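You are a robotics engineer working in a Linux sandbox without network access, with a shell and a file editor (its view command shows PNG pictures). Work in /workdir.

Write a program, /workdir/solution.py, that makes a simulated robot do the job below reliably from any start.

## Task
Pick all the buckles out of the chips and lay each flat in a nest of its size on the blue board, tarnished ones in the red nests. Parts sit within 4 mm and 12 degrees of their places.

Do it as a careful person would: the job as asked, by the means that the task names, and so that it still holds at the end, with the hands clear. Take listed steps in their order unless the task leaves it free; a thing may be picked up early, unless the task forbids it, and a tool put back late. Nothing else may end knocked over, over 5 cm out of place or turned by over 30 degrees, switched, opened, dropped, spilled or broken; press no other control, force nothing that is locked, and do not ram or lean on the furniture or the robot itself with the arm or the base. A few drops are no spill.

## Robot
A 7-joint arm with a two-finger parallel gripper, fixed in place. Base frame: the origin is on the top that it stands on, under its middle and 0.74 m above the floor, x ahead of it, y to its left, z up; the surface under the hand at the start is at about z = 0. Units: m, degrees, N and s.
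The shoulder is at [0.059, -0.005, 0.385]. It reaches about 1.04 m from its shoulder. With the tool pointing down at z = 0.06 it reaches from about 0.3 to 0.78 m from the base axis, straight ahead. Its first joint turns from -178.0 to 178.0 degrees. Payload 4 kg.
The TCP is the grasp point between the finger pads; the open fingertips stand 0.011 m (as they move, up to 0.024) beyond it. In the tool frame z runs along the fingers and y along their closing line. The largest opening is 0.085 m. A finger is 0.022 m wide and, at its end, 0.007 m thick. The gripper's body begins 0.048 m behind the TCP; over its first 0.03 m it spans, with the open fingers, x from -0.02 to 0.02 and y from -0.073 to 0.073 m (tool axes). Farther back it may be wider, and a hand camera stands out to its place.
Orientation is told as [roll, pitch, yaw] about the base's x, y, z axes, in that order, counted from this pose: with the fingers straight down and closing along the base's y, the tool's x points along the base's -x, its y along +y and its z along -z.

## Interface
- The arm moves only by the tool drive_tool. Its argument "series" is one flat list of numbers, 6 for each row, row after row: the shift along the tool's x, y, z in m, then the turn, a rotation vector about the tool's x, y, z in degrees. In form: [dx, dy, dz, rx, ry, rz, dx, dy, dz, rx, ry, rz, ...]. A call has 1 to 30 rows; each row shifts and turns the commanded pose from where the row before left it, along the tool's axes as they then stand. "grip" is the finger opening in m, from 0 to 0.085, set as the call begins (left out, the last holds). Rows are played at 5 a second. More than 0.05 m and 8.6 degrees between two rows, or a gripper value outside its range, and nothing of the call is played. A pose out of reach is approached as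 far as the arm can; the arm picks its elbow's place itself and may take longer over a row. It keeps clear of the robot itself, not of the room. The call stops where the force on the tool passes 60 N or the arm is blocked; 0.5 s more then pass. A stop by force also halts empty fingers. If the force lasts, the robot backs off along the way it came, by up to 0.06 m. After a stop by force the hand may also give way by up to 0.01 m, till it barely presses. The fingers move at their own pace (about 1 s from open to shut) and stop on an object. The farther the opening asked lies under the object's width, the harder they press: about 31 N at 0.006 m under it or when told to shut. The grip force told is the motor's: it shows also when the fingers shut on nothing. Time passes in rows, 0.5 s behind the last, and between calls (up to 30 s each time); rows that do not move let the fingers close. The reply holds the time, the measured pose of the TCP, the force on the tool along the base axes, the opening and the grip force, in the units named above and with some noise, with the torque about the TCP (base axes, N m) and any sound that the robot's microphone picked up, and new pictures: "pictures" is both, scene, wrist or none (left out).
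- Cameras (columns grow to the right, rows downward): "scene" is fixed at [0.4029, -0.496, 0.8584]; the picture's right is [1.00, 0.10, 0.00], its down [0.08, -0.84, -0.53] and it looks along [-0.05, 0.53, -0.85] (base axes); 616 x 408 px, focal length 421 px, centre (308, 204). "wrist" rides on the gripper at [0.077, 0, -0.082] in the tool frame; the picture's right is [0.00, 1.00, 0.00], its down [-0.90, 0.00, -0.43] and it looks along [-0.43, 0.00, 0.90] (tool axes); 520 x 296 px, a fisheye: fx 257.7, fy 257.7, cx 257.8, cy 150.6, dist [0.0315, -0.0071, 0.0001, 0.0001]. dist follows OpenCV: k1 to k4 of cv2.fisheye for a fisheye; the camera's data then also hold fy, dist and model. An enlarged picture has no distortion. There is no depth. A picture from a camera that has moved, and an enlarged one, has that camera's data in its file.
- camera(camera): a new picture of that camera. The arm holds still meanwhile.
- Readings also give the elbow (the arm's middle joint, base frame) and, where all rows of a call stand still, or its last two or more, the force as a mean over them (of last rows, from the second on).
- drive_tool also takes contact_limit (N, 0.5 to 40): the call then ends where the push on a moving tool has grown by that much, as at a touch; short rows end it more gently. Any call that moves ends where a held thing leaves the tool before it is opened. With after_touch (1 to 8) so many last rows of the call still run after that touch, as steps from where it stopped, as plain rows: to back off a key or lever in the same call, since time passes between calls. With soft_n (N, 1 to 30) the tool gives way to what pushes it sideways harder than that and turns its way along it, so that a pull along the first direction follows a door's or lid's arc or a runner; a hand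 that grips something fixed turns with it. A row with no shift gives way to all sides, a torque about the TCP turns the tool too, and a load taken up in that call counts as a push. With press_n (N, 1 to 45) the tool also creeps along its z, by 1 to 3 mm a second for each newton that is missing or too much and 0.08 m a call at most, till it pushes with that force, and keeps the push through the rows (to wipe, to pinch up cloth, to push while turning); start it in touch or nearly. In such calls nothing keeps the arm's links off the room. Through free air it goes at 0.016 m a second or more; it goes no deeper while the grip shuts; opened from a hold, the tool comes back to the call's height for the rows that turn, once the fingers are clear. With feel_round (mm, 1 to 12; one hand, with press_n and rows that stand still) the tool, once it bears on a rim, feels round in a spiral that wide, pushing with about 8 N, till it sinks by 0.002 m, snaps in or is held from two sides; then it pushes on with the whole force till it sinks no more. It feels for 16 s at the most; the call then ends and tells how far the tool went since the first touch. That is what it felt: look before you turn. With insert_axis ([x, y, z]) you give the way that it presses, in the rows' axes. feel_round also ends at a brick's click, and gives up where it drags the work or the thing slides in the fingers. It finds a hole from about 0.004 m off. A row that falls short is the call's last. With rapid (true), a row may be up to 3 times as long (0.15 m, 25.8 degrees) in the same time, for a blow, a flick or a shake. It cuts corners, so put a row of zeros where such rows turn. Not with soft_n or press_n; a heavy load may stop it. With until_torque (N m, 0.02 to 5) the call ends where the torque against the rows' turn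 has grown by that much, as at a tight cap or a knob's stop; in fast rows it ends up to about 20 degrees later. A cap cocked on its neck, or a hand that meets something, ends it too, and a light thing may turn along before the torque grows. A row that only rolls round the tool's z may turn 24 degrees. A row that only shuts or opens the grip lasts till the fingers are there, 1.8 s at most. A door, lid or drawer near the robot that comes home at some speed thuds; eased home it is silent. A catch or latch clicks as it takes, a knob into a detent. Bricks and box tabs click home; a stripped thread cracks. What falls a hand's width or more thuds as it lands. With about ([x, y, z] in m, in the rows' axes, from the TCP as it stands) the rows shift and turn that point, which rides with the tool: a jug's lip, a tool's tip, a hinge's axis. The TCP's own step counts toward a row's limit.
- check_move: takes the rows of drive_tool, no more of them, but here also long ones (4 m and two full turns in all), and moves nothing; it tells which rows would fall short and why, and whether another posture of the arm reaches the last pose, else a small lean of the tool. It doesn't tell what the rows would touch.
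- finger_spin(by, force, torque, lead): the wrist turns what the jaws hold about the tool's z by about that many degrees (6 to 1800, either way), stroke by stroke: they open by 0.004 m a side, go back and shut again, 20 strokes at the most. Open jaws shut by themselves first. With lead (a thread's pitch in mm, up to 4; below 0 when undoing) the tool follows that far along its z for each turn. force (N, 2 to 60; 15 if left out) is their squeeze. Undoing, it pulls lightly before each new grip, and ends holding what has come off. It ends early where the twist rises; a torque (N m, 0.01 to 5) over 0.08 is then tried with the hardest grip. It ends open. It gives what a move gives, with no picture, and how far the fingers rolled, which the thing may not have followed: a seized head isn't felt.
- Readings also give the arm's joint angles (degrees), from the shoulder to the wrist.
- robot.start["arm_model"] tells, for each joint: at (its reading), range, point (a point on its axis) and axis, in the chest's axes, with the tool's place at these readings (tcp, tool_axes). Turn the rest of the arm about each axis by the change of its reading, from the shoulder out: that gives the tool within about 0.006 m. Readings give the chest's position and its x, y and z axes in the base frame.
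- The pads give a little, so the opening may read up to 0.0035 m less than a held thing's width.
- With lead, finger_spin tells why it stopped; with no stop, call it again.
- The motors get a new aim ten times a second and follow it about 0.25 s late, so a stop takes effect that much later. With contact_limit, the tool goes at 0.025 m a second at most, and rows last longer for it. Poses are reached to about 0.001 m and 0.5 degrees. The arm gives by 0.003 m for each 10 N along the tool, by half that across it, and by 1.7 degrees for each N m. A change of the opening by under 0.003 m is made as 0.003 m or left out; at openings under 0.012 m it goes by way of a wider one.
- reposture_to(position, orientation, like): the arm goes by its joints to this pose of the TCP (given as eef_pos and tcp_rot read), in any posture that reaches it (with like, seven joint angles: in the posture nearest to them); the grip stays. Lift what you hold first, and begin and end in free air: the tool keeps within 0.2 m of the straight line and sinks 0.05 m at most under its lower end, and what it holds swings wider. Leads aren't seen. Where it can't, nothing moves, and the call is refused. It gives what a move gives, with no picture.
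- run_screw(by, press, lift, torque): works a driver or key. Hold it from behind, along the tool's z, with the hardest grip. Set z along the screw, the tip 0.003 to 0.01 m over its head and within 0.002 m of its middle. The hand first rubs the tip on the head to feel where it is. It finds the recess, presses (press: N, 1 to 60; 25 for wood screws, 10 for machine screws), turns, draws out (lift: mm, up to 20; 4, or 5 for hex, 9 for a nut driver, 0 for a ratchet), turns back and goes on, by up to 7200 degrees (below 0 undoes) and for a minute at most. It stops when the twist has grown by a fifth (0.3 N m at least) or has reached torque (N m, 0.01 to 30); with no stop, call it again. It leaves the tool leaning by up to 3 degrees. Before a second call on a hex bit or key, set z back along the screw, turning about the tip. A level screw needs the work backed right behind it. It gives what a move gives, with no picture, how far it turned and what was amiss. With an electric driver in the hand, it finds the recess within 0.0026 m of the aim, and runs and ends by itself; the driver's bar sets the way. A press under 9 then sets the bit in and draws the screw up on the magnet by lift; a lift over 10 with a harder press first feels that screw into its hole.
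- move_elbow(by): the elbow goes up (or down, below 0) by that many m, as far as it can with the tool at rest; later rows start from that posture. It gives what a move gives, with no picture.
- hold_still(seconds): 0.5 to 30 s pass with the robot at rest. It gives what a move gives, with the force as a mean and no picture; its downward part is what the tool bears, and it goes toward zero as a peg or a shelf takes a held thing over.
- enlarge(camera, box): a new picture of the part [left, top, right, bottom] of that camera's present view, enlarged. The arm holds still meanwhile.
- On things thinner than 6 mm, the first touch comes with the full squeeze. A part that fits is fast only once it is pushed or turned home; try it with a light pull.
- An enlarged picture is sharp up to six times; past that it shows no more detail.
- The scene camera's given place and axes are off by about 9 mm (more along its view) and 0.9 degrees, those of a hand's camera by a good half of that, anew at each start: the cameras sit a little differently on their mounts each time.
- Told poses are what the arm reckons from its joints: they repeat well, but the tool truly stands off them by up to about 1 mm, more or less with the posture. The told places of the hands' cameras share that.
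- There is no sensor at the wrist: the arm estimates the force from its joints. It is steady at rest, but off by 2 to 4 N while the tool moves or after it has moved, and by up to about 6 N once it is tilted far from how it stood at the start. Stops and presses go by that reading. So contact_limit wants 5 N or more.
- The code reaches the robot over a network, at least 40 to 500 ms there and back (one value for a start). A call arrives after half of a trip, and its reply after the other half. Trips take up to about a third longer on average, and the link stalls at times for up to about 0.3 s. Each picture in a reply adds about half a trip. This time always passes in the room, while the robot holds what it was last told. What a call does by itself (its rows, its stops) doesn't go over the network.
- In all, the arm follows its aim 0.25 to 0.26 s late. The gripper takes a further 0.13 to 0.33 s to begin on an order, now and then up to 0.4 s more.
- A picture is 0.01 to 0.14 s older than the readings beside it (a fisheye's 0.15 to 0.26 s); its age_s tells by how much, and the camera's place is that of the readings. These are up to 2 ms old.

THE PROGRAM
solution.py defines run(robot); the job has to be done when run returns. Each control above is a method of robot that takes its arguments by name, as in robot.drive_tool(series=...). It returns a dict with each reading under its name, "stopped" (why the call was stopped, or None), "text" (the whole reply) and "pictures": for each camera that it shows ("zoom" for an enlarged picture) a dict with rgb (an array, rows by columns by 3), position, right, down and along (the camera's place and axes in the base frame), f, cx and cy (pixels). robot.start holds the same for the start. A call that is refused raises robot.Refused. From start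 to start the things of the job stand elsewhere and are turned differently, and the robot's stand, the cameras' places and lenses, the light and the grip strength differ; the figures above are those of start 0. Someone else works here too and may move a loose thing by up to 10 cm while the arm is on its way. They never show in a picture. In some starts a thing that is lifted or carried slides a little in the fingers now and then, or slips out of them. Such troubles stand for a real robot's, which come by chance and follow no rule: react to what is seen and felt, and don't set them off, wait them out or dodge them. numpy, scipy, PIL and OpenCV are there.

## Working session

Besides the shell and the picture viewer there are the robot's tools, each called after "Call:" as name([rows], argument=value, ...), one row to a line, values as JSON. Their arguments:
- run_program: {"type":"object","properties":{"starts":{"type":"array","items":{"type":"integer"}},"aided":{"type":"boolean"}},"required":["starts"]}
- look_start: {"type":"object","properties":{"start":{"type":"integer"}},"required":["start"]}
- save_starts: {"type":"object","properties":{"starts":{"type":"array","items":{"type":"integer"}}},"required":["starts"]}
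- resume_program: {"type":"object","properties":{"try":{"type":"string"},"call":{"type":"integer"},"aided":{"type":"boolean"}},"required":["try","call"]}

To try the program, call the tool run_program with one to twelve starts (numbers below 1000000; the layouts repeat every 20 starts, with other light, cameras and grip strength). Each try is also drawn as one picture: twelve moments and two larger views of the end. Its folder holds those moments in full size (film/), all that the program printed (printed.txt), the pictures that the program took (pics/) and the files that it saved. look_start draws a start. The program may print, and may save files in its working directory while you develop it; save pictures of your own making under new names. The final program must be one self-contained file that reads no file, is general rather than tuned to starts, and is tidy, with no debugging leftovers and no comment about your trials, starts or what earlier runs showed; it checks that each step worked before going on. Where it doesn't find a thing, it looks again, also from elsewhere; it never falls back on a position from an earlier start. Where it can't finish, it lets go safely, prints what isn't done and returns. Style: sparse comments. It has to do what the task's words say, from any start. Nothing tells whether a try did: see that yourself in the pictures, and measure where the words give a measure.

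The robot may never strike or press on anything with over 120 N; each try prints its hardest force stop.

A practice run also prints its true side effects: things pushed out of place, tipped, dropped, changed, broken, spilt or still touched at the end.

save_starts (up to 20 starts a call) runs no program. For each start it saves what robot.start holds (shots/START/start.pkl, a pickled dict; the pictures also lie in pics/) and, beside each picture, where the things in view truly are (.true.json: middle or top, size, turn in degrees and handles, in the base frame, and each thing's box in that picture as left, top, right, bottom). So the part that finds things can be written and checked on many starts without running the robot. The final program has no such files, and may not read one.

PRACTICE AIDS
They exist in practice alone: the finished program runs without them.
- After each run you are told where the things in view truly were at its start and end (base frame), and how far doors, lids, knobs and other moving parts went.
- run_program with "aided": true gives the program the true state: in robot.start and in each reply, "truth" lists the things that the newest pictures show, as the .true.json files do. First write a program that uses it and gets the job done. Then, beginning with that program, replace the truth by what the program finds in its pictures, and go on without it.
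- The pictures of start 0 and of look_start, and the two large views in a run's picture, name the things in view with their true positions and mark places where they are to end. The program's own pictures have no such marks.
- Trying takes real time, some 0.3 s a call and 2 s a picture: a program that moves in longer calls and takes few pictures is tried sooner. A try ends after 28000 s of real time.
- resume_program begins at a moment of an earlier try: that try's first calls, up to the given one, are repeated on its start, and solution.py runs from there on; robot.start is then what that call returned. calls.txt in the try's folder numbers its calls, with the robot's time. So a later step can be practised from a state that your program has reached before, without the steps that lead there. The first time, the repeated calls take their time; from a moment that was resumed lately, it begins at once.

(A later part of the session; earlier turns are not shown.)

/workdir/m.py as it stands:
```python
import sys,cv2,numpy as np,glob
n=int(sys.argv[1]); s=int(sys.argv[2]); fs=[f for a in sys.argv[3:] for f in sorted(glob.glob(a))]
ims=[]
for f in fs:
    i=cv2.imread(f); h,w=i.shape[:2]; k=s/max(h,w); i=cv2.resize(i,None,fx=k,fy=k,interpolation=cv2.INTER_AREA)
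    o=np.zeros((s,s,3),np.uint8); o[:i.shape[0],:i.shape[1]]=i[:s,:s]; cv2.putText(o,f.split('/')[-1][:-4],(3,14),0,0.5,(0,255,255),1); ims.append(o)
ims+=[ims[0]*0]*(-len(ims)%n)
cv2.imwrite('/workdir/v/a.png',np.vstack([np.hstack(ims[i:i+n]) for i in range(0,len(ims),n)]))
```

```bash
cd /workdir && cat lg.sh; ls runs/011_start24 runs/011_start24/pics | head -30; ls runs/011_start24/pics | wc -l; grep -v '^ *[0-9]*     at' runs/011_start24/log.txt | grep -E 'HANDLE|seen|held|grip <|place|in nest|shove|SETBACK' | cut -c1-190 | head -90
```

```text
#!/bin/bash
# lg.sh run from to : condensed log
grep -v '     at \|board view\|^   <\|again\|board off' runs/$1/log.txt | awk -v a=${2:-0} -v b=${3:-99999} '$1+0>=a && $1+0<=b' | sed 's/ tilt / t /g; s/ yaw / y /g; s/  */ /g; s/tarnished/tarn/g; s/ c 0.00//g; s/ b -\?0.0[0-2]//g' | cut -c1-${W:-150}
runs/011_start24:
calls.txt
film
film.png
log.txt
pics
printed.txt
solution.py

runs/011_start24/pics:
000_scene.json
000_scene.png
000_wrist.json
000_wrist.png
006_wrist.json
006_wrist.png
009_wrist.json
009_wrist.png
013_wrist.json
013_wrist.png
016_zoom.json
016_zoom.png
020_zoom.json
020_zoom.png
024_zoom.json
024_zoom.png
027_zoom.json
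027_zoom.png
031_wrist.json
031_wrist.png
256
  83 HANDLE <large [409.8 -90.   19.1] yaw 31.9 tilt 2.3 s 0.90 c 0.00 b -0.00> open 16
  88   seen <large [409.9 -89.3  23. ] yaw 32.5 tilt 1.5 s 0.79 c 0.00 b -0.00> | true larg [410. -89.  23.] yaw 33.0 tilt 0
  92   grip <grip h 90 lean 1 along 6.6 sink 3.0 bite 5.3 span 18.0> chips 0.0 for None
 104   held <large [410.7 -89.   58.9] yaw 32.7 tilt 0.4 s 0.57 c 0.00 b -0.01> change [-0.1 -0.2  0.2] [-1.6 -1.5 -0.3] | true larg [411. -89.  58.] yaw 33.0 tilt 0
 117   place large [-0.1083  0.0865] drop 9.1 short 0.0
 120   held <large [163.  408.1  35.2] yaw -44.6 tilt 0.3 s 0.82 c 0.00 b -0.01> change [-0.1  0.8  0.2] [-0.3  0.2  0.1] | true larg [163. 408.  35.] yaw -45.0 tilt 0
 127 HANDLE <large [162.3 406.9  19.9] yaw -45.1 tilt 0.0 s 0.82 c 0.00 b -0.01> open 16
 131   seen <large [161.2 406.2  21. ] yaw -44.9 tilt 0.2 s 0.93 c 0.00 b -0.01> | true larg [161. 406.  21.] yaw -45.0 tilt 0
 131   in nest [-0.3 -0.6  1.6] 0.2 0.2 | TRUE [-0.  -2.   1.7] yaw 0 tilt 0 z [0.018, 0.024]
 131 HANDLE <large [560.4 -61.5  17.2] yaw 48.9 tilt 1.1 s 0.83 c 0.00 b 0.00> open 15
 143   seen <large [559.3 -60.7  23. ] yaw 48.8 tilt 1.4 s 0.69 c 0.00 b 0.00> | true larg [559. -61.  23.] yaw 49.0 tilt 0
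 147   grip <grip h 90 lean 0 along 0.0 sink 3.0 bite 5.4 span 21.6> chips 0.0 for None
 171   held <large [548.5 -50.9  50.3] yaw 47.7 tilt 55.2 s 0.70 c 0.01 b -0.02> change [-0.2 -0.4  0.8] [-0.6  0.9  0.1] | true larg [549. -51.  50.] yaw 47.0 tilt 55
 190   place large [-0.0361  0.0865] drop 0.4 short 0.0
 195   held <large [213.8 357.1  34.6] yaw -44.9 tilt 0.4 s 0.83 c 0.00 b -0.00> change [ 0.2  0.6 -0.2] [-0.4  0.5  0.1] | true larg [213. 357.  34.] yaw -45.0 tilt 0
 210 HANDLE <large [213.3 355.7  20.1] yaw -45.1 tilt 0.0 s 0.83 c 0.00 b -0.00> open 15
 214   seen <large [212.6 355.2  21. ] yaw -45.4 tilt 0.0 s 0.94 c 0.00 b -0.01> | true larg [212. 356.  21.] yaw -45.0 tilt 0
 214   in nest [-0.4 -0.5  1.6] -0.4 0.0 | TRUE [-0.8 -1.2  1.7] yaw 0 tilt 0 z [0.018, 0.024]
 214 HANDLE <large [ 507.3 -104.1   17.1] yaw 35.8 tilt 0.7 s 0.80 c 0.00 b 0.00> open 14
 237   seen <large [ 506.5 -103.2   22.6] yaw 35.6 tilt 1.0 s 0.78 c 0.00 b 0.00> | true larg [ 507. -103.   23.] yaw 36.0 tilt 1
 243   grip <grip h 90 lean 1 along 6.6 sink 3.0 bite 5.3 span 18.0> chips 0.0 for None
 262   held <large [ 505.6 -102.3   57.4] yaw 35.3 tilt 1.2 s 0.65 c 0.00 b -0.01> change [-0.3 -0.5  0.6] [-1.7  0.5  0.2] | true larg [ 506. -102.   57.] yaw 35.0 tilt 1
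 282   place large [0.0361 0.0865] drop 8.4 short 0.0
 289   held <large [264.8 305.4  34.6] yaw -44.9 tilt 0.5 s 0.90 c 0.00 b -0.01> change [ 0.3  0.5 -0. ] [0.1 0.1 0. ] | true larg [264. 305.  34.] yaw -45.0 tilt 1
 304 HANDLE <large [264.3 304.9  20. ] yaw -45.1 tilt 0.0 s 0.90 c 0.00 b -0.01> open 14
 308   seen <large [264.3 304.4  21.2] yaw -44.8 tilt 0.6 s 0.94 c 0.00 b -0.01> | true larg [264. 304.  21.] yaw -45.0 tilt 0
 308   in nest [0.5 0.  1.8] 0.2 0.6 | TRUE [ 0.5 -1.1  1.7] yaw 0 tilt 0 z [0.018, 0.024]
 308 HANDLE <large [393.5  15.2  18.2] yaw 34.0 tilt 5.1 s 0.70 c 0.00 b -0.00> open 13
 316   seen <large [393.1  15.   23.5] yaw 34.0 tilt 0.9 s 0.72 c 0.00 b -0.00> | true larg [393.  15.  23.] yaw 34.0 tilt 0
 334   grip <grip h 90 lean -0 along -13.3 sink 3.0 bite 5.2 span 18.0> chips 0.0 for None
 356   held <large [391.4  15.6  58.1] yaw 33.5 tilt 0.4 s 0.63 c 0.00 b -0.01> change [-0.1  0.3 -0.5] [-0.3  0.8 -0.5] | true larg [392.  15.  58.] yaw 34.0 tilt 1
 378   place large [0.1083 0.0865] drop 8.5 short 0.0
 384   held <large [314.8 253.6  34.6] yaw -44.7 tilt 0.4 s 0.85 c 0.00 b -0.02> change [ 0.1 -0.3  0.2] [-0.3  0.3  0.4] | true larg [314. 254.  34.] yaw -45.0 tilt 0
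 399 HANDLE <large [314.9 253.9  19.6] yaw -45.1 tilt 0.0 s 0.85 c 0.00 b -0.02> open 13
 403   seen <large [314.1 253.9  21.1] yaw -44.9 tilt 0.1 s 0.94 c 0.00 b -0.01> | true larg [314. 254.  21.] yaw -45.0 tilt 0
 403   in nest [-0.6 -0.7  1.7] 0.1 0.1 | TRUE [-1.  -1.1  1.7] yaw 0 tilt 0 z [0.018, 0.024]
 403 HANDLE <medium [ 468.  -144.2   19.5] yaw -96.1 tilt 5.2 s 0.90 c 0.00 b 0.00> open 12
 412   seen <medium [ 468.2 -143.3   22.8] yaw -95.8 tilt 1.5 s 0.79 c 0.00 b -0.00> | true medi [ 468. -143.   22.] yaw -96.0 tilt 1
 416   grip <grip h 90 lean -1 along 0.0 sink 2.5 bite 4.4 span 21.0> chips 0.0 for None
 438   held <medium [ 468.8 -143.6   56.4] yaw -96.3 tilt 0.8 s 0.69 c 0.00 b -0.00> change [-0.6  0.5 -1. ] [ 1.4 -1.7 -0.5] | true medi [ 468. -144.   57.] yaw -96.0 tilt 0
 450   place medium [-0.1083   0.01615] drop 7.6 short 0.0
 455   held <medium [112.9 356.4  34.6] yaw -44.7 tilt 0.4 s 0.93 c 0.00 b -0.01> change [ 0.6 -0.9  1.2] [-0.4  0.4  0.6] | true medi [113. 356.  34.] yaw -45.0 tilt 1
 471 HANDLE <medium [112.6 357.1  19.3] yaw -45.0 tilt 0.0 s 0.93 c 0.00 b -0.01> open 12
 476   seen <medium [112.8 357.4  20.9] yaw -45.4 tilt 0.4 s 0.93 c 0.00 b -0.02> | true medi [112. 357.  21.] yaw -45.0 tilt 0
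 476   in nest [-0.2  0.1  1.7] -0.4 0.4 | TRUE [ 0.  -1.   2.2] yaw 0 tilt 0 z [0.018, 0.023]
 476 HANDLE <medium [432.1  58.3  19.8] yaw -67.8 tilt 2.0 s 0.82 c 0.00 b -0.01> open 11
 484   seen <medium [432.4  59.1  23. ] yaw -67.9 tilt 0.8 s 0.76 c 0.00 b -0.01> | true medi [432.  59.  22.] yaw -68.0 tilt 0
 487   grip <grip h 90 lean -0 along 0.0 sink 2.5 bite 4.4 span 22.4> chips 0.0 for None
 508   held <medium [432.   59.4  57.3] yaw -68.2 tilt 0.7 s 0.60 c 0.00 b -0.02> change [-0.2  0.1 -0.3] [ 0.7 -0.6 -0.3] | true medi [432.  59.  57.] yaw -68.0 tilt 0
 516   place medium [-0.0361   0.01615] drop 7.6 short 0.0
 521   held <medium [163.4 306.2  33.2] yaw -44.8 tilt 0.5 s 0.94 c 0.00 b -0.02> change [-0.1 -0.2  0.1] [-0.4  0.   0.4] | true medi [163. 306.  33.] yaw -45.0 tilt 1
 536 HANDLE <medium [163.6 306.3  19.4] yaw -45.0 tilt 0.0 s 0.94 c 0.00 b -0.02> open 11
 540   seen <medium [163.9 306.7  20.5] yaw -46.1 tilt 0.8 s 0.92 c 0.00 b -0.02> | true medi [163. 307.  21.] yaw -46.0 tilt 0
 540   in nest [-0.2  0.3  1.5] -1.1 0.8 | TRUE [-0.7 -0.2  2.2] yaw -1 tilt 0 z [0.018, 0.023]
 540 HANDLE <medium [338.4 -27.6  19.9] yaw 137.6 tilt 0.3 s 0.80 c 0.00 b 0.00> open 10
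 547   seen <medium [338.8 -27.5  22.3] yaw 137.7 tilt 4.6 s 0.73 c 0.00 b 0.00> | true medi [339. -27.  22.] yaw 137.0 tilt 0
 558   grip <grip h 90 lean -2 along 0.0 sink 2.5 bite 4.5 span 21.0> chips 0.0 for None
 572   held <medium [341.3 -29.4  58.4] yaw 137.7 tilt 3.4 s 0.55 c 0.00 b 0.01> change [-0.9 -1.1  1.1] [0.7 7.1 0.7] | true medi [340. -29.  58.] yaw 137.0 tilt 2
 589   place medium [0.0361  0.01615] drop 11.9 short 0.0
 594   held <medium [215.8 255.3  36.7] yaw -45.2 tilt 1.9 s 0.94 c 0.00 b -0.00> change [ 0.7  1.6 -0.2] [ 1.2 -1.1 -0.3] | true medi [215. 255.  36.] yaw -45.0 tilt 2
 609 HANDLE <medium [214.7 255.5  19.4] yaw -45.0 tilt 0.0 s 0.94 c 0.00 b -0.00> open 10
 614   seen <medium [214.3 255.2  20.8] yaw -43.8 tilt 0.5 s 0.93 c 0.00 b -0.02> | true medi [214. 256.  21.] yaw -44.0 tilt 0
 614   in nest [-0.1  0.2  1.7] 1.2 0.5 | TRUE [-0.8 -0.1  2.2] yaw 1 tilt 0 z [0.018, 0.023]
 614 HANDLE <medium [283.9  30.9  21.7] yaw -159.1 tilt 3.2 s 0.79 c 0.00 b -0.00> open 9
 619   seen <medium [284.1  31.5  23.1] yaw -158.7 tilt 2.0 s 0.79 c 0.00 b -0.01> | true medi [284.  32.  22.] yaw -159.0 tilt 0
 627   grip <grip h 90 lean 28 along 0.0 sink 5.0 bite 5.0 span 12.6> chips 0.0 for None
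 647   held <medium [283.8  30.8  57.7] yaw -159.5 tilt 1.8 s 0.74 c 0.00 b -0.00> change [-0.6 -0.1  0.1] [ 0.5 -2.2 -0.8] | true medi [284.  31.  57.] yaw -159.0 tilt 0
 656   place medium [0.1083  0.01615] drop 5.1 short 0.0
 661   held <medium [266.5 203.8  35.4] yaw -44.6 tilt 2.7 s 0.94 c 0.00 b -0.01> change [ 0.2  0.5 -0.2] [1.8 1.8 0.3] | true medi [266. 204.  35.] yaw -45.0 tilt 2
 677 HANDLE <medium [265.6 204.4  19. ] yaw -45.1 tilt 0.0 s 0.94 c 0.00 b -0.01> open 9
 680   seen <medium [265.  203.6  20.4] yaw -44.8 tilt 0.2 s 0.91 c 0.00 b -0.02> | true medi [265. 204.  21.] yaw -45.0 tilt 0
 680   in nest [ 0.3 -0.6  1.4] 0.2 0.2 | TRUE [-0.2 -0.7  2.2] yaw 0 tilt 0 z [0.018, 0.023]
 680 HANDLE <small [414.4 163.   16.1] yaw -101.0 tilt 3.0 s 0.90 c 0.00 b 0.00> open 8
 686   seen <small [414.1 163.8  17.4] yaw -101.0 tilt 0.4 s 0.70 c 0.00 b 0.00> | true smal [414. 164.  17.] yaw -101.0 tilt 1
 690   grip <grip h 90 lean 0 along 0.0 sink 2.0 bite 3.5 span 21.3> chips 1.4 for None
 711   held <small [413.3 165.   53.4] yaw -101.5 tilt 0.5 s 0.60 c 0.00 b 0.01> change [-0.4  0.2  0.4] [-0.1 -0.6 -0.5] | true smal [413. 165.  53.] yaw -101.0 tilt 1
 721   place small [-0.1083  -0.09395] drop 9.3 short 0.0
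 726   held <small [ 34.6 279.7  34. ] yaw -44.3 tilt 1.7 s 0.93 c 0.00 b -0.01> change [ 0.2 -0.3 -0.2] [0.5 1.1 0.5] | true smal [ 35. 280.  34.] yaw -44.0 tilt 2
 741 HANDLE <small [ 34.7 279.5  18.7] yaw -45.0 tilt 0.0 s 0.93 c 0.00 b -0.01> open 8
 745   seen <small [ 34.4 278.7  20.1] yaw -45.0 tilt 1.7 s 0.88 c 0.00 b -0.02> | true smal [ 34. 279.  20.] yaw -45.0 tilt 0
 745   in nest [ 0.2 -0.7  1.2] 0.1 1.7 | TRUE [ 0.2 -1.2  1.7] yaw 0 tilt 0 z [0.018, 0.022]
 745 HANDLE <small [594.1  -6.2  14.1] yaw -91.0 tilt 1.3 s 0.83 c 0.00 b 0.00> open 7
 773   seen <small [593.1  -5.4  17.6] yaw -90.9 tilt 2.6 s 0.79 c 0.00 b -0.00> | true smal [593.  -5.  17.] yaw -91.0 tilt 0
 779   grip <grip h 90 lean -1 along 0.0 sink 2.0 bite 3.5 span 20.2> chips 1.5 for None
 800   held <small [594.1  -6.2  51.1] yaw -91.0 tilt 0.8 s 0.64 c 0.00 b -0.00> change [-0.6  0.7 -0. ] [ 1.5 -2.9 -0. ] | true smal [594.  -7.  51.] yaw -91.0 tilt 0
 829   place small [-0.1083  -0.04197] drop 8.8 short 0.0
 836   held <small [ 71.6 315.2  33.8] yaw -45.2 tilt 0.7 s 0.93 c 0.00 b -0.01> change [ 0.7 -0.3  0.1] [-0.5  0.2 -0.1] | true smal [ 71. 315.  34.] yaw -45.0 tilt 1
 851 HANDLE <small [ 71.6 316.1  18.7] yaw -45.0 tilt 0.0 s 0.93 c 0.00 b -0.01> open 7
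 855   seen <small [ 72.3 316.1  20.1] yaw -44.8 tilt 0.9 s 0.93 c 0.00 b -0.03> | true smal [ 72. 316.  20.] yaw -45.0 tilt 0
 855   in nest [0.4 0.4 1.3] 0.2 0.9 | TRUE [ 0.8 -0.1  1.7] yaw 0 tilt 0 z [0.018, 0.022]
```

```bash
cd /workdir && W=175 ./lg.sh 011_start24 855 1300 | head -75
```

```text
 855 seen <small [ 72.3 316.1 20.1] y -44.8 t 0.9 s 0.93 b -0.03> | true smal [ 72. 316. 20.] y -45.0 t 0
 855 in nest [0.4 0.4 1.3] 0.2 0.9 | TRUE [ 0.8 -0.1 1.7] y 0 t 0 z [0.018, 0.022]
 855 HANDLE <small [476.1 110.5 14.2] y -167.7 t 1.2 s 0.73> open 6
 863 seen <small [475.6 110.7 17.3] y -167.7 t 1.0 s 0.76> | true smal [476. 111. 17.] y -168.0 t 1
 871 grip <grip h 90 lean -0 along 0.0 sink 2.0 bite 3.5 span 20.2> chips 1.6 for None
 887 closed 28.1 of 28.0 high -0.2
 893 held <small [475.6 111.6 52.9] y -167.7 t 0.6 s 0.68> change [-0.8 -0.8 0.7] [ 0.5 -0.8 -0.1] | true smal [475. 111. 52.] y -168.0 t 1
 903 place small [-0.0361 -0.04197] drop 9.6 short 0.0
 908 held <small [123.8 265.5 33.5] y -45.0 t 0.4 s 0.93> change [ 0.6 0.9 -0.4] [ 0.2 -0.3 0.1] | true smal [123. 265. 33.] y -45.0 t 0
 917 release high 9.1 off [0.4 0.4]
 922 HANDLE <small [122.7 265.6 18.7] y -45.1 t 0.0 s 0.93> open 6
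 926 seen <small [122.1 265. 20.1] y -44.4 t 1.5 s 0.90 b -0.03> | true smal [122. 265. 20.] y -44.0 t 0
 926 in nest [-0.1 -0.4 1.2] 0.6 1.5 | TRUE [ 0. -0.7 1.7] y 1 t 0 z [0.018, 0.022]
 926 HANDLE <small [364.7 113. 11.5] y 29.1 t 36.2 s 0.44 c 0.28> open 5
 933 seen <small [361.4 110.6 11.4] y 26.7 t 24.4 s 0.56 c 0.13> | true smal [361. 111. 11.] y 27.0 t 24
 953 seen <small [361.5 110.5 9.8] y 26.5 t 23.2 s 0.58 c 0.12> | true smal [361. 110. 11.] y 26.0 t 24
 958 grip <grip h 0 lean 53 along 2.1 sink 4.5 bite 3.1 span 7.3> chips 5.9 for None
 973 closed 33.1 of 33.2 high 0.9
 985 held <small [364.8 105.4 52.1] y -19.9 t 12.4 s 0.72 c 0.06> change [-0.9 0.6 2.2] [10.7 4.6 -1.9] | true smal [365. 105. 53.] y -20.0 t 10
 986 grips for small [ 86. 229. 0.] [(5.0, <grip h 90 lean 58 along -2.1 sink 2.0 bite 2.2 span 5.0>), (5.2, <grip h 90 lean 62 along -4.1 sink 2.0 bite 2.5 span 5.6>)]
 987 grips for small [174. 214. 0.] [(2.0, <grip h 90 lean 40 along 2.1 sink 2.0 bite 2.4 span 5.0>), (2.2, <grip h 90 lean 35 along 2.1 sink 2.0 bite 2.3 span 5.0>)]
 989 grips for small [224. 163. 0.] [(2.0, <grip h 90 lean 40 along 2.1 sink 2.0 bite 2.4 span 5.0>), (2.2, <grip h 90 lean 35 along 2.1 sink 2.0 bite 2.3 span 5.0>)]
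1013 HANDLE <small [ 318.5 -253.8 2. ] y -30.0 t 0.0 s 0.72 c 0.06> open 5
1018 seen <small [ 319.6 -256. 2.1] y -28.1 t 4.1 s 0.88> | true smal [ 319. -257. 2.] y -28.0 t 0
1026 grip <grip h 90 lean 58 along -2.1 sink 2.0 bite 2.2 span 5.0> chips 0 for [-0.0361 -0.09395]
1040 closed 28.1 of 28.0 high 0.3
1045 held <small [ 318.4 -258.3 33.6] y -28.7 t 2.2 s 0.55> change [-0.1 -2.2 -2.6] [-2.2 -0. -0.2] | true smal [ 319. -257. 36.] y -29.0 t 0
1080 place small [-0.0361 -0.09395] drop 8.3 short 0.005
1085 held <small [ 92.6 235.8 31.5] y -45.2 t 1.5 s 0.89> change [0.2 0.8 1.3] [-1.6 0.1 0. ] | true smal [ 93. 237. 33.] y -45.0 t 2
1093 release high 8.5 off [0. 1.]
1099 HANDLE <small [ 89.2 231.5 18.7] y -45.1 t 0.0 s 0.89> open 5
1104 seen <small [ 91. 234.4 24.7] y -44.9 t 14.2 s 0.74 b -0.07> | true smal [ 91. 235. 24.] y -45.0 t 13
1104 in nest [-0.6 8.1 5.8] 0.1 14.2 | TRUE [-0.6 8.1 5.7] y 0 t 13 z [0.018, 0.03]
1107 shove 24.5 to 16.8 lean 50.0 skew 0
1118 HANDLE <small [ 85.9 229. 18.3] y -45.1 t 0.0 s 0.74 b -0.07> open 5
1122 seen <small [ 84.9 228.2 20.4] y -44.9 t 0.9 s 0.83 b -0.07> | true smal [ 84. 228. 20.] y -45.0 t 0
1122 in nest [-0.6 -0.7 1.8] 0.1 0.9 | TRUE [-0.6 -1.8 1.7] y 0 t 0 z [0.018, 0.022]
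1122 HANDLE <small [499. -12.4 15.7] y 61.0 t 33.3 s 0.41 c 0.27> open 4
1131 seen <small [497.3 -14.1 13.6] y 54.3 t 27.0 s 0.38 c 0.31> | true smal [498. -14. 12.] y 54.0 t 30
1150 seen <small [497.4 -13.7 11.4] y 54.2 t 29.7 s 0.41 c 0.31> | true smal [498. -14. 12.] y 54.0 t 30
1160 grip <grip h 180 lean 15 along -2.1 sink 3.0 bite 3.2 span 9.5> chips 2.2 for None
1176 closed 33.1 of 33.2 high 0.8
1188 held <small [497. -13.6 49.9] y 52.0 t 37.5 s 0.68> change [-0.2 -0.3 0.4] [-1.7 2.3 -1.6] | true smal [497. -14. 50.] y 52.0 t 38
1208 HANDLE <small [ 368. -303.3 2. ] y 120.0 t 0.0 s 0.68> open 4
1212 seen <small [ 369.6 -302.9 2.2] y 121.3 t 0.3 s 0.91> | true smal [ 369. -303. 2.] y 121.0 t 0
1219 grip <grip h 90 lean 40 along 2.1 sink 2.0 bite 2.4 span 5.0> chips 0 for [ 0.0361 -0.04197]
1234 closed 28.1 of 28.0 high -0.2
1239 held <small [ 370.6 -303. 37. ] y 121.5 t 1.4 s 0.49> change [-0.9 0.2 0.1] [-0.2 -1.3 0.2] | true smal [ 370. -303. 37.] y 121.0 t 0
1257 place small [ 0.0361 -0.04197] drop 1.9 short 0.0
1262 held <small [174.4 213.7 33.2] y -45.3 t 1.7 s 0.93> change [0.5 0.6 0.1] [ 0.5 1.6 -0.4] | true smal [174. 214. 33.] y -45.0 t 2
1272 release high 1.9 off [-0. 0.1]
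1278 HANDLE <small [173.4 214. 18.7] y -45.1 t 0.0 s 0.93> open 4
1283 seen <small [174.1 214.6 20.3] y -44.8 t 0.3 s 0.88 b -0.04> | true smal [174. 215. 20.] y -45.0 t 0
1283 in nest [0.1 0.7 1.4] 0.2 0.3 | TRUE [-0. 0.8 1.7] y 0 t 0 z [0.018, 0.022]
1283 HANDLE <small [465.1 -51.7 15.2] y 109.3 t 32.5 s 0.34 c 0.33> open 3
```

```bash
cd /workdir && W=175 ./lg.sh 011_start24 1283 1560 | head -50; grep -n "held" runs/011_start24/log.txt | wc -l; ls runs/011_start24/pics/*zoom.png | tail -70 | xargs -n1 basename | tr '\n' ' '
```

```text
1283 seen <small [174.1 214.6 20.3] y -44.8 t 0.3 s 0.88 b -0.04> | true smal [174. 215. 20.] y -45.0 t 0
1283 in nest [0.1 0.7 1.4] 0.2 0.3 | TRUE [-0. 0.8 1.7] y 0 t 0 z [0.018, 0.022]
1283 HANDLE <small [465.1 -51.7 15.2] y 109.3 t 32.5 s 0.34 c 0.33> open 3
1304 seen <small [466.5 -55.5 11. ] y 111.1 t 27.0 s 0.50 c 0.20> | true smal [467. -56. 11.] y 111.0 t 23
1311 seen <small [466.7 -56.1 9.4] y 110.7 t 20.0 s 0.52 c 0.23> | true smal [467. -56. 11.] y 111.0 t 23
1322 grip <grip h 180 lean 10 along -6.2 sink 3.0 bite 3.4 span 8.4> chips 5.1 for None
1332 closed 32.9 of 33.2 high 1.8
1341 held <small [467.5 -57. 50.8] y 111.3 t 45.5 s 0.48> change [ 0.5 -0.6 0.9] [ 1.7 -0.8 -0.2] | true smal [467. -57. 52.] y 111.0 t 48
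1350 HANDLE <small [ 368. -303.3 2. ] y 120.0 t 0.0 s 0.48> open 3
1353 seen <small [ 368.3 -302.7 1.7] y 120.1 t 0.4 s 0.91> | true smal [ 368. -303. 2.] y 120.0 t 0
1356 grip <grip h 90 lean 40 along 2.1 sink 2.0 bite 2.4 span 5.0> chips 0 for [ 0.1083 -0.04197]
1364 closed 28.1 of 28.0 high -0.0
1366 held <small [ 369.2 -303. 36.5] y 119.9 t 0.8 s 0.59> change [-0.4 -0.2 -0.4] [ 0.8 -0.3 0.3] | true smal [ 369. -303. 37.] y 120.0 t 0
1375 place small [ 0.1083 -0.04197] drop 1.5 short 0.0
1378 held <small [225.4 162.8 33.9] y -45.4 t 0.2 s 0.94> change [0.1 0.7 0.8] [ 0.1 0.1 -0.2] | true smal [225. 163. 33.] y -45.0 t 1
1383 release high 2.2 off [-0.4 0.6]
1386 HANDLE <small [224.4 163. 18.7] y -45.1 t 0.0 s 0.94> open 3
1388 seen <small [224.7 164.1 20.2] y -44.6 t 0.2 s 0.88 b -0.03> | true smal [224. 164. 20.] y -45.0 t 0
1388 in nest [-0.1 0.7 1.5] 0.4 0.2 | TRUE [-0.8 0.1 1.7] y 0 t 0 z [0.018, 0.022]
1388 HANDLE <tarn [332.7 70.6 15.2] y -160.4 t 6.7 s 0.51 b 0.11> open 2
1392 seen <tarn [331. 69.9 18.3] y -160.4 t 0.8 s 0.74 b 0.11> | true tarn [331. 70. 17.] y -160.0 t 1
1396 grip <grip h 90 lean -1 along 0.0 sink 2.0 bite 3.5 span 20.2> chips 0.7 for None
1404 closed 28.1 of 28.0 high 0.7
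1408 held <tarn [331.7 70.3 52. ] y -160.2 t 1.5 s 0.71 b 0.11> change [-1. -0.4 -0.2] [0.9 0.8 0.2] | true tarn [331. 70. 51.] y -160.0 t 1
1409 grips for tarn [137. 178. 0.] [(6.1, <grip h 90 lean 50 along 2.1 sink 2.0 bite 2.2 span 4.5>), (6.2, <grip h 90 lean 50 along 6.2 sink 2.0 bite 2.2 span 4.5>)]
1410 grips for tarn [188. 127. 0.] [(2.0, <grip h 90 lean 50 along -2.1 sink 2.0 bite 2.5 span 5.0>), (2.0, <grip h 90 lean 40 along 2.1 sink 2.0 bite 2.4 span 5.0>)]
1424 HANDLE <tarn [ 346.8 -225.5 2. ] y 135.0 t 0.0 s 0.71 b 0.11> open 2
1427 seen <tarn [ 347.1 -224.8 2.6] y 134.9 t 0.8 s 0.65 b 0.11> | true tarn [ 346. -225. 2.] y 135.0 t 0
1429 grip <grip h 90 lean 50 along 2.1 sink 2.0 bite 2.2 span 4.5> chips 0 for [ 0.0361 -0.09395]
1436 closed 28.1 of 28.0 high -0.2
1439 held <tarn [ 347.7 -225. 35.6] y 135.2 t 1.9 s 0.62 b 0.11> change [-0.8 -0.1 -0.9] [-1.4 -1.3 0.3] | true tarn [ 347. -225. 37.] y 135.0 t 0
1448 place tarn [ 0.0361 -0.09395] drop 2.1 short 0.0
1451 held <tarn [140.3 180. 31.9] y -45.3 t 1.6 s 0.83 b 0.10> change [0.7 0.7 1.2] [ 0.5 1.4 -0.4] | true tarn [140. 180. 32.] y -45.0 t 2
1456 release high 2.7 off [ 0. -0.4]
1458 HANDLE <tarn [136.5 177.3 18.8] y -45.1 t 0.0 s 0.83 b 0.10> open 2
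1461 seen <tarn [136.8 177.2 21.1] y -44.9 t 1.8 s 0.84 b 0.11> | true tarn [136. 177. 20.] y -45.0 t 0
1461 in nest [-1.8 -0.2 2.5] 0.2 1.8 | TRUE [ 0. -1. 1.7] y 0 t 0 z [0.018, 0.022]
1461 SETBACK no grip in reach
1461 HANDLE <tarn [136.8 177.2 21.1] y -44.9 t 1.8 s 0.84 b 0.11> open 2
1463 seen <tarn [136.6 177. 20.9] y -44.9 t 1.8 s 0.84 b 0.11> | true tarn [136. 177. 20.] y -45.0 t 0
1463 in nest [-2.9 -0.2 2.3] 0.1 1.8 | TRUE [ 0. -1. 1.7] y 0 t 0 z [0.018, 0.022]
1463 SETBACK no grip in reach
1463 HANDLE <tarn [136.6 177. 20.9] y -44.9 t 1.8 s 0.84 b 0.11> open 2
1465 seen <tarn [136.6 177. 20.8] y -45.0 t 0.6 s 0.83 b 0.11> | true tarn [136. 177. 20.] y -45.0 t 0
1465 in nest [-2.8 -0.2 2.1] 0.0 0.6 | TRUE [ 0. -1. 1.7] y 0 t 0 z [0.018, 0.022]
1465 SETBACK no grip in reach
1465 HANDLE <tarn [136.6 177. 20.8] y -45.0 t 0.6 s 0.83 b 0.11> open 2
1467 seen <tarn [136.7 177.2 20.7] y -44.9 t 1.2 s 0.84 b 0.11> | true tarn [136. 177. 20.] y -45.0 t 0
1467 in nest [-1.8 -0.2 2.1] 0.1 1.2 | TRUE [ 0. -1. 1.7] y 0 t 0 z [0.018, 0.022]
1467 SETBACK no grip in reach
39
312_zoom.png 320_zoom.png 324_zoom.png 334_zoom.png 343_zoom.png 346_zoom.png 354_zoom.png 360_zoom.png 369_zoom.png 372_zoom.png 375_zoom.png 384_zoom.png 388_zoom.png 397_zoom.png 400_zoom.png 405_zoom.png 408_zoom.png 420_zoom.png 429_zoom.png 432_zoom.png 441_zoom.png 447_zoom.png 457_zoom.png 465_zoom.png 468_zoom.png 472_zoom.png 476_zoom.png 487_zoom.png 496_zoom.png 499_zoom.png 508_zoom.png 513_zoom.png 522_zoom.png 527_zoom.png 530_zoom.png 533_zoom.png 542_zoom.png 552_zoom.png 555_zoom.png 563_zoom.png 568_zoom.png 577_zoom.png 581_zoom.png 584_zoom.png 592_zoom.png 601_zoom.png 604_zoom.png 613_zoom.png 618_zoom.png 627_zoom.png 630_zoom.png 633_zoom.png 636_zoom.png 639_zoom.png 644_zoom.png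 647_zoom.png 658_zoom.png 667_zoom.png 670_zoom.png 679_zoom.png 688_zoom.png 691_zoom.png 694_zoom.png 702_zoom.png 705_zoom.png 714_zoom.png 723_zoom.png 726_zoom.png 732_zoom.png 737_zoom.png 
```

```bash
cd /workdir && P=runs/011_start24/pics; python3 m.py 7 220 $(for n in 343 346 354 360 369 372 375 384 388 397 400 405 408 420 429 432 441 447 457 465 468 472 476 487 496 499 508 513; do echo $P/${n}_zoom.png; done)
```

```text
(no output)
```

View /workdir/v/a.png

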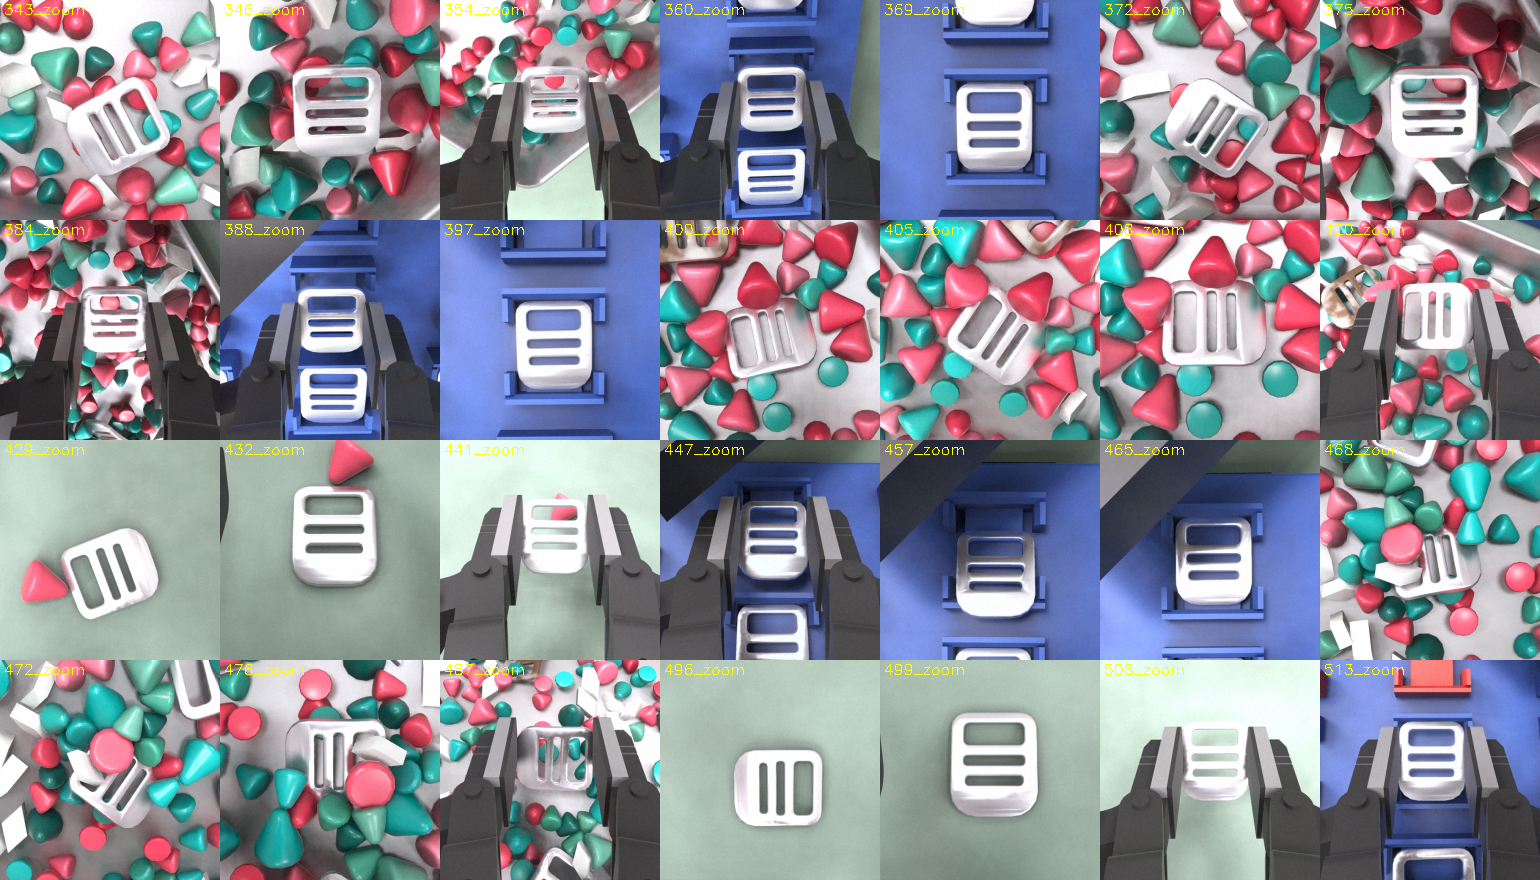

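```bash
cd /workdir && P=runs/011_start24/pics; python3 m.py 3 500 $(for n in 408 420 542 527 533 552; do echo $P/${n}_zoom.png; done); sed -n 408,428p runs/011_start24/calls.txt | cut -c1-160
```

```text
408 568.6 s drive_tool
409 570.3 s drive_tool
410 570.4 s check_move
411 572.1 s drive_tool
412 572.2 s enlarge
413 572.6 s check_move
414 574.2 s drive_tool
415 575.9 s drive_tool
416 578.3 s drive_tool
417 580.2 s drive_tool
418 580.3 s check_move
419 582.1 s drive_tool
420 582.1 s enlarge
421 582.5 s check_move
422 586.3 s drive_tool
423 586.3 s enlarge
424 586.8 s check_move
425 593.4 s drive_tool
426 596.5 s drive_tool
427 596.6 s enlarge
428 597.4 s check_move
```

View /workdir/v/a.png

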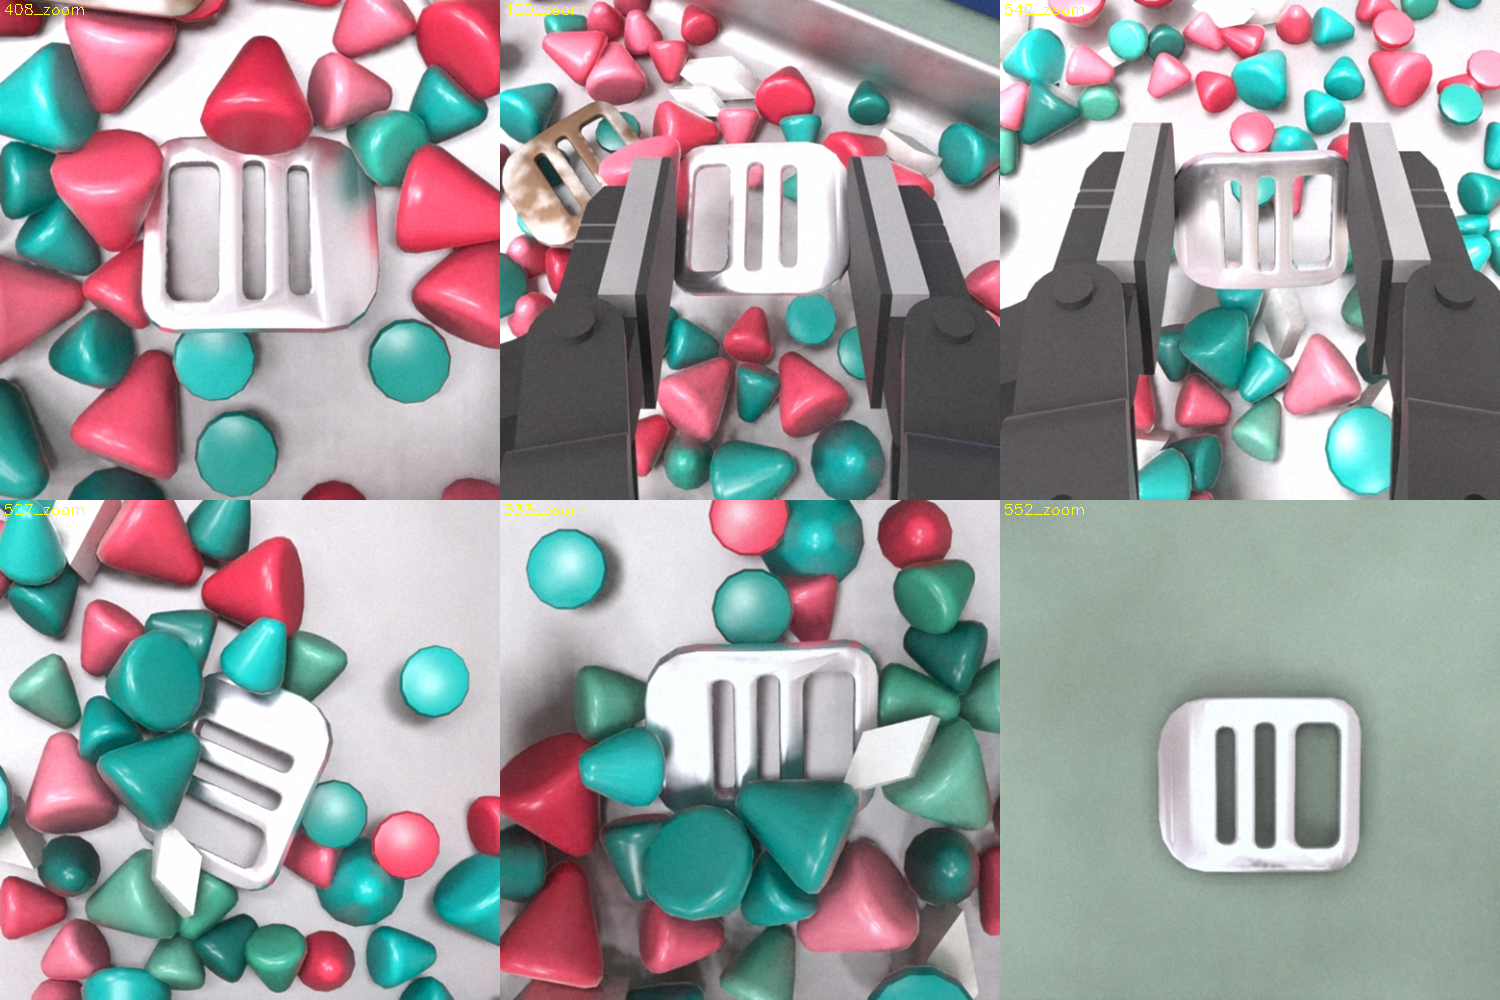

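```bash
cd /workdir && P=runs/011_start24/pics; python3 m.py 7 220 $(for n in 577 581 584 592 601 604 613 618 627 644 647 658 667 670 679 688 691 694 702 705 714 723 726 732 737; do echo $P/${n}_zoom.png; done) runs/011_start24/film/*.png | head -3; ls runs/011_start24/film; cat runs/011_start24/printed.txt | tail -20 | cut -c1-200
```

```text
00_0s.png
01_42s.png
02_81s.png
03_109s.png
04_161s.png
05_229s.png
06_318s.png
07_440s.png
08_603s.png
09_705s.png
10_825s.png
11_954s.png
    self.work()
    ~~~~~~~~~^^
  File "solution.py", line 1515, in work
    self.handle(buckle)
    ~~~~~~~~~~~^^^^^^^^
  File "solution.py", line 1329, in handle
    if not self.place(planned):
           ~~~~~~~~~~^^^^^^^^^
  File "solution.py", line 1440, in place
    arm.insist(arm.follow([near, *between(near, far, 0.012, 6), free]))
               ~~~~~~~~~~^^^^^^^^^^^^^^^^^^^^^^^^^^^^^^^^^^^^^^^^^^^^^
  File "solution.py", line 933, in follow
    self.reply = self.robot.drive_tool(series=sum(rows[i:i + 30], []), **options)
                 ~~~~~~~~~~~~~~~~~~~~~^^^^^^^^^^^^^^^^^^^^^^^^^^^^^^^^^^^^^^^^^^^
           ~~~~~~~~~~~~^^
Refused: row 1 steps farther than a row can; nothing moved
```

View /workdir/v/a.png

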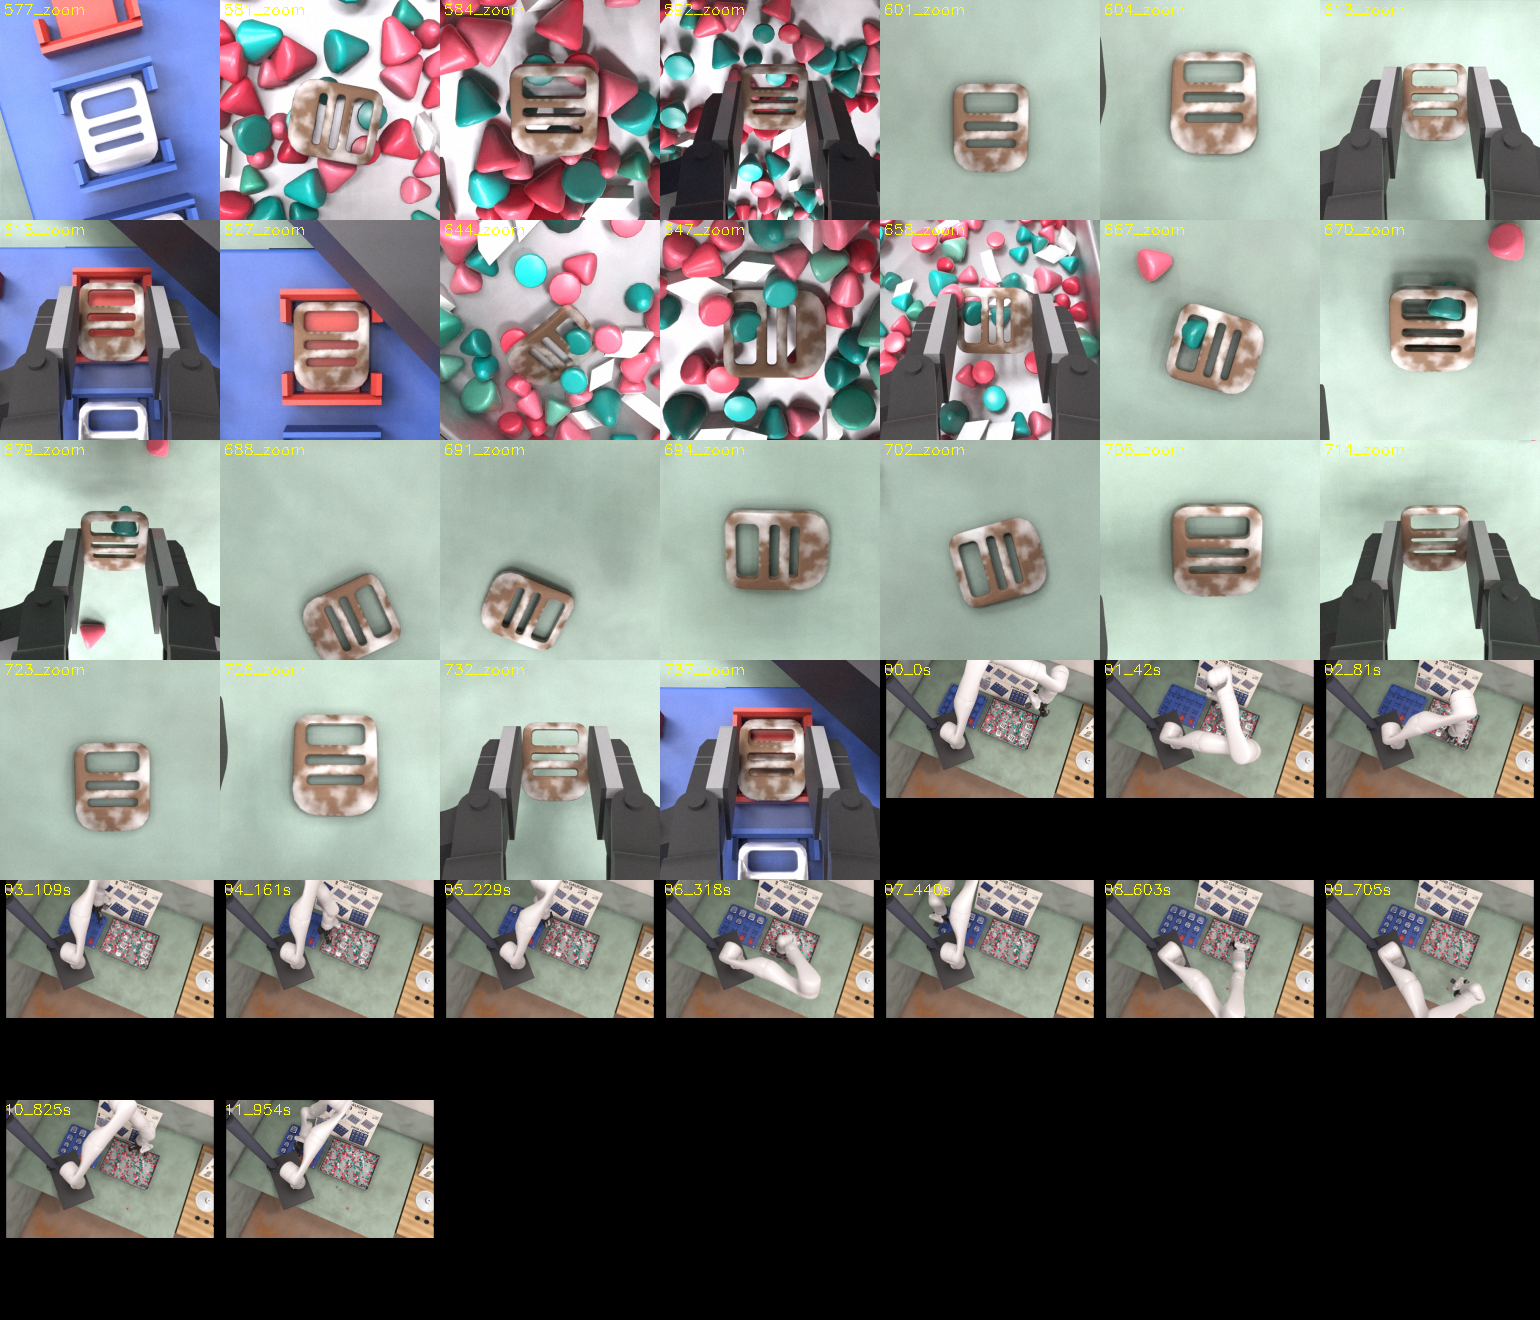

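```bash
cd /workdir && cp solution.py keep_011.py && printf 'def run(robot):\n    robot.hold_still(seconds=0.5)\n' > solution.py && grep -n enlarge runs/011_start24/calls.txt | awk '$1>420 && $1<470' | head -8
```

```text
44:44 61.1 s enlarge
420:420 582.1 s enlarge
423:423 586.3 s enlarge
427:427 596.6 s enlarge
430:430 602.8 s enlarge
441:441 615.2 s enlarge
450:450 627.0 s enlarge
453:453 630.9 s enlarge
```

Call:
resume_program(try="011_start24", call=468)

```text
start 24: the program ran to its end; ended at 655 s after 1 calls; force stops 0; side effects: pick small6 is still touched; something was spilt; picture: runs/012_start24/film.png
truly, at the start (base frame, m): small buckle middle [0.476, 0.111, 0.017], turned -168.0 degrees; small buckle middle [0.414, 0.164, 0.017], turned -101.0 degrees; tarnished buckle middle [0.526, 0.057, 0.013], turned -48.0 degrees; tarnished buckle middle [0.332, 0.071, 0.017], turned -161.0 degrees; small buckle middle [0.593, -0.005, 0.017], turned -91.0 degrees; small buckle middle [0.466, -0.052, 0.012], turned 109.0 degrees; small buckle middle [0.498, -0.011, 0.013], turned 62.0 degrees; small buckle middle [0.363, 0.113, 0.012], turned 31.0 degrees; medium buckle middle [0.339, -0.027, 0.022], turned 137.0 degrees; medium buckle middle [0.468, -0.143, 0.022], turned -96.0 degrees; medium buckle middle [0.432, 0.059, 0.022], turned -68.0 degrees; medium buckle middle [0.284, 0.032, 0.022], turned -159.0 degrees; large buckle middle [0.507, -0.103, 0.023], turned 36.0 degrees; large buckle middle [0.393, 0.015, 0.023], turned 34.0 degrees; large buckle middle [0.559, -0.061, 0.023], turned 49.0 degrees; large buckle middle [0.41, -0.089, 0.023], turned 33.0 degrees
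truly, at the end (base frame, m): small buckle middle [0.122, 0.265, 0.02], turned -44.0 degrees; small buckle middle [0.034, 0.279, 0.02], turned -45.0 degrees; tarnished buckle middle [0.526, 0.058, 0.013], turned -49.0 degrees; tarnished buckle middle [0.331, 0.07, 0.017], turned -160.0 degrees; small buckle middle [0.072, 0.316, 0.02], turned -45.0 degrees; small buckle middle [0.467, -0.056, 0.011], turned 111.0 degrees; small buckle middle [0.173, 0.214, 0.028], turned -45.0 degrees; small buckle middle [0.084, 0.228, 0.02], turned -45.0 degrees; medium buckle middle [0.214, 0.256, 0.021], turned -44.0 degrees; medium buckle middle [0.112, 0.357, 0.021], turned -45.0 degrees; medium buckle middle [0.163, 0.307, 0.021], turned -46.0 degrees; medium buckle middle [0.265, 0.204, 0.021], turned -45.0 degrees; large buckle middle [0.264, 0.304, 0.021], turned -45.0 degrees; large buckle middle [0.314, 0.254, 0.021], turned -45.0 degrees; large buckle middle [0.212, 0.356, 0.021], turned -45.0 degrees; large buckle middle [0.161, 0.406, 0.021], turned -45.0 degrees
```

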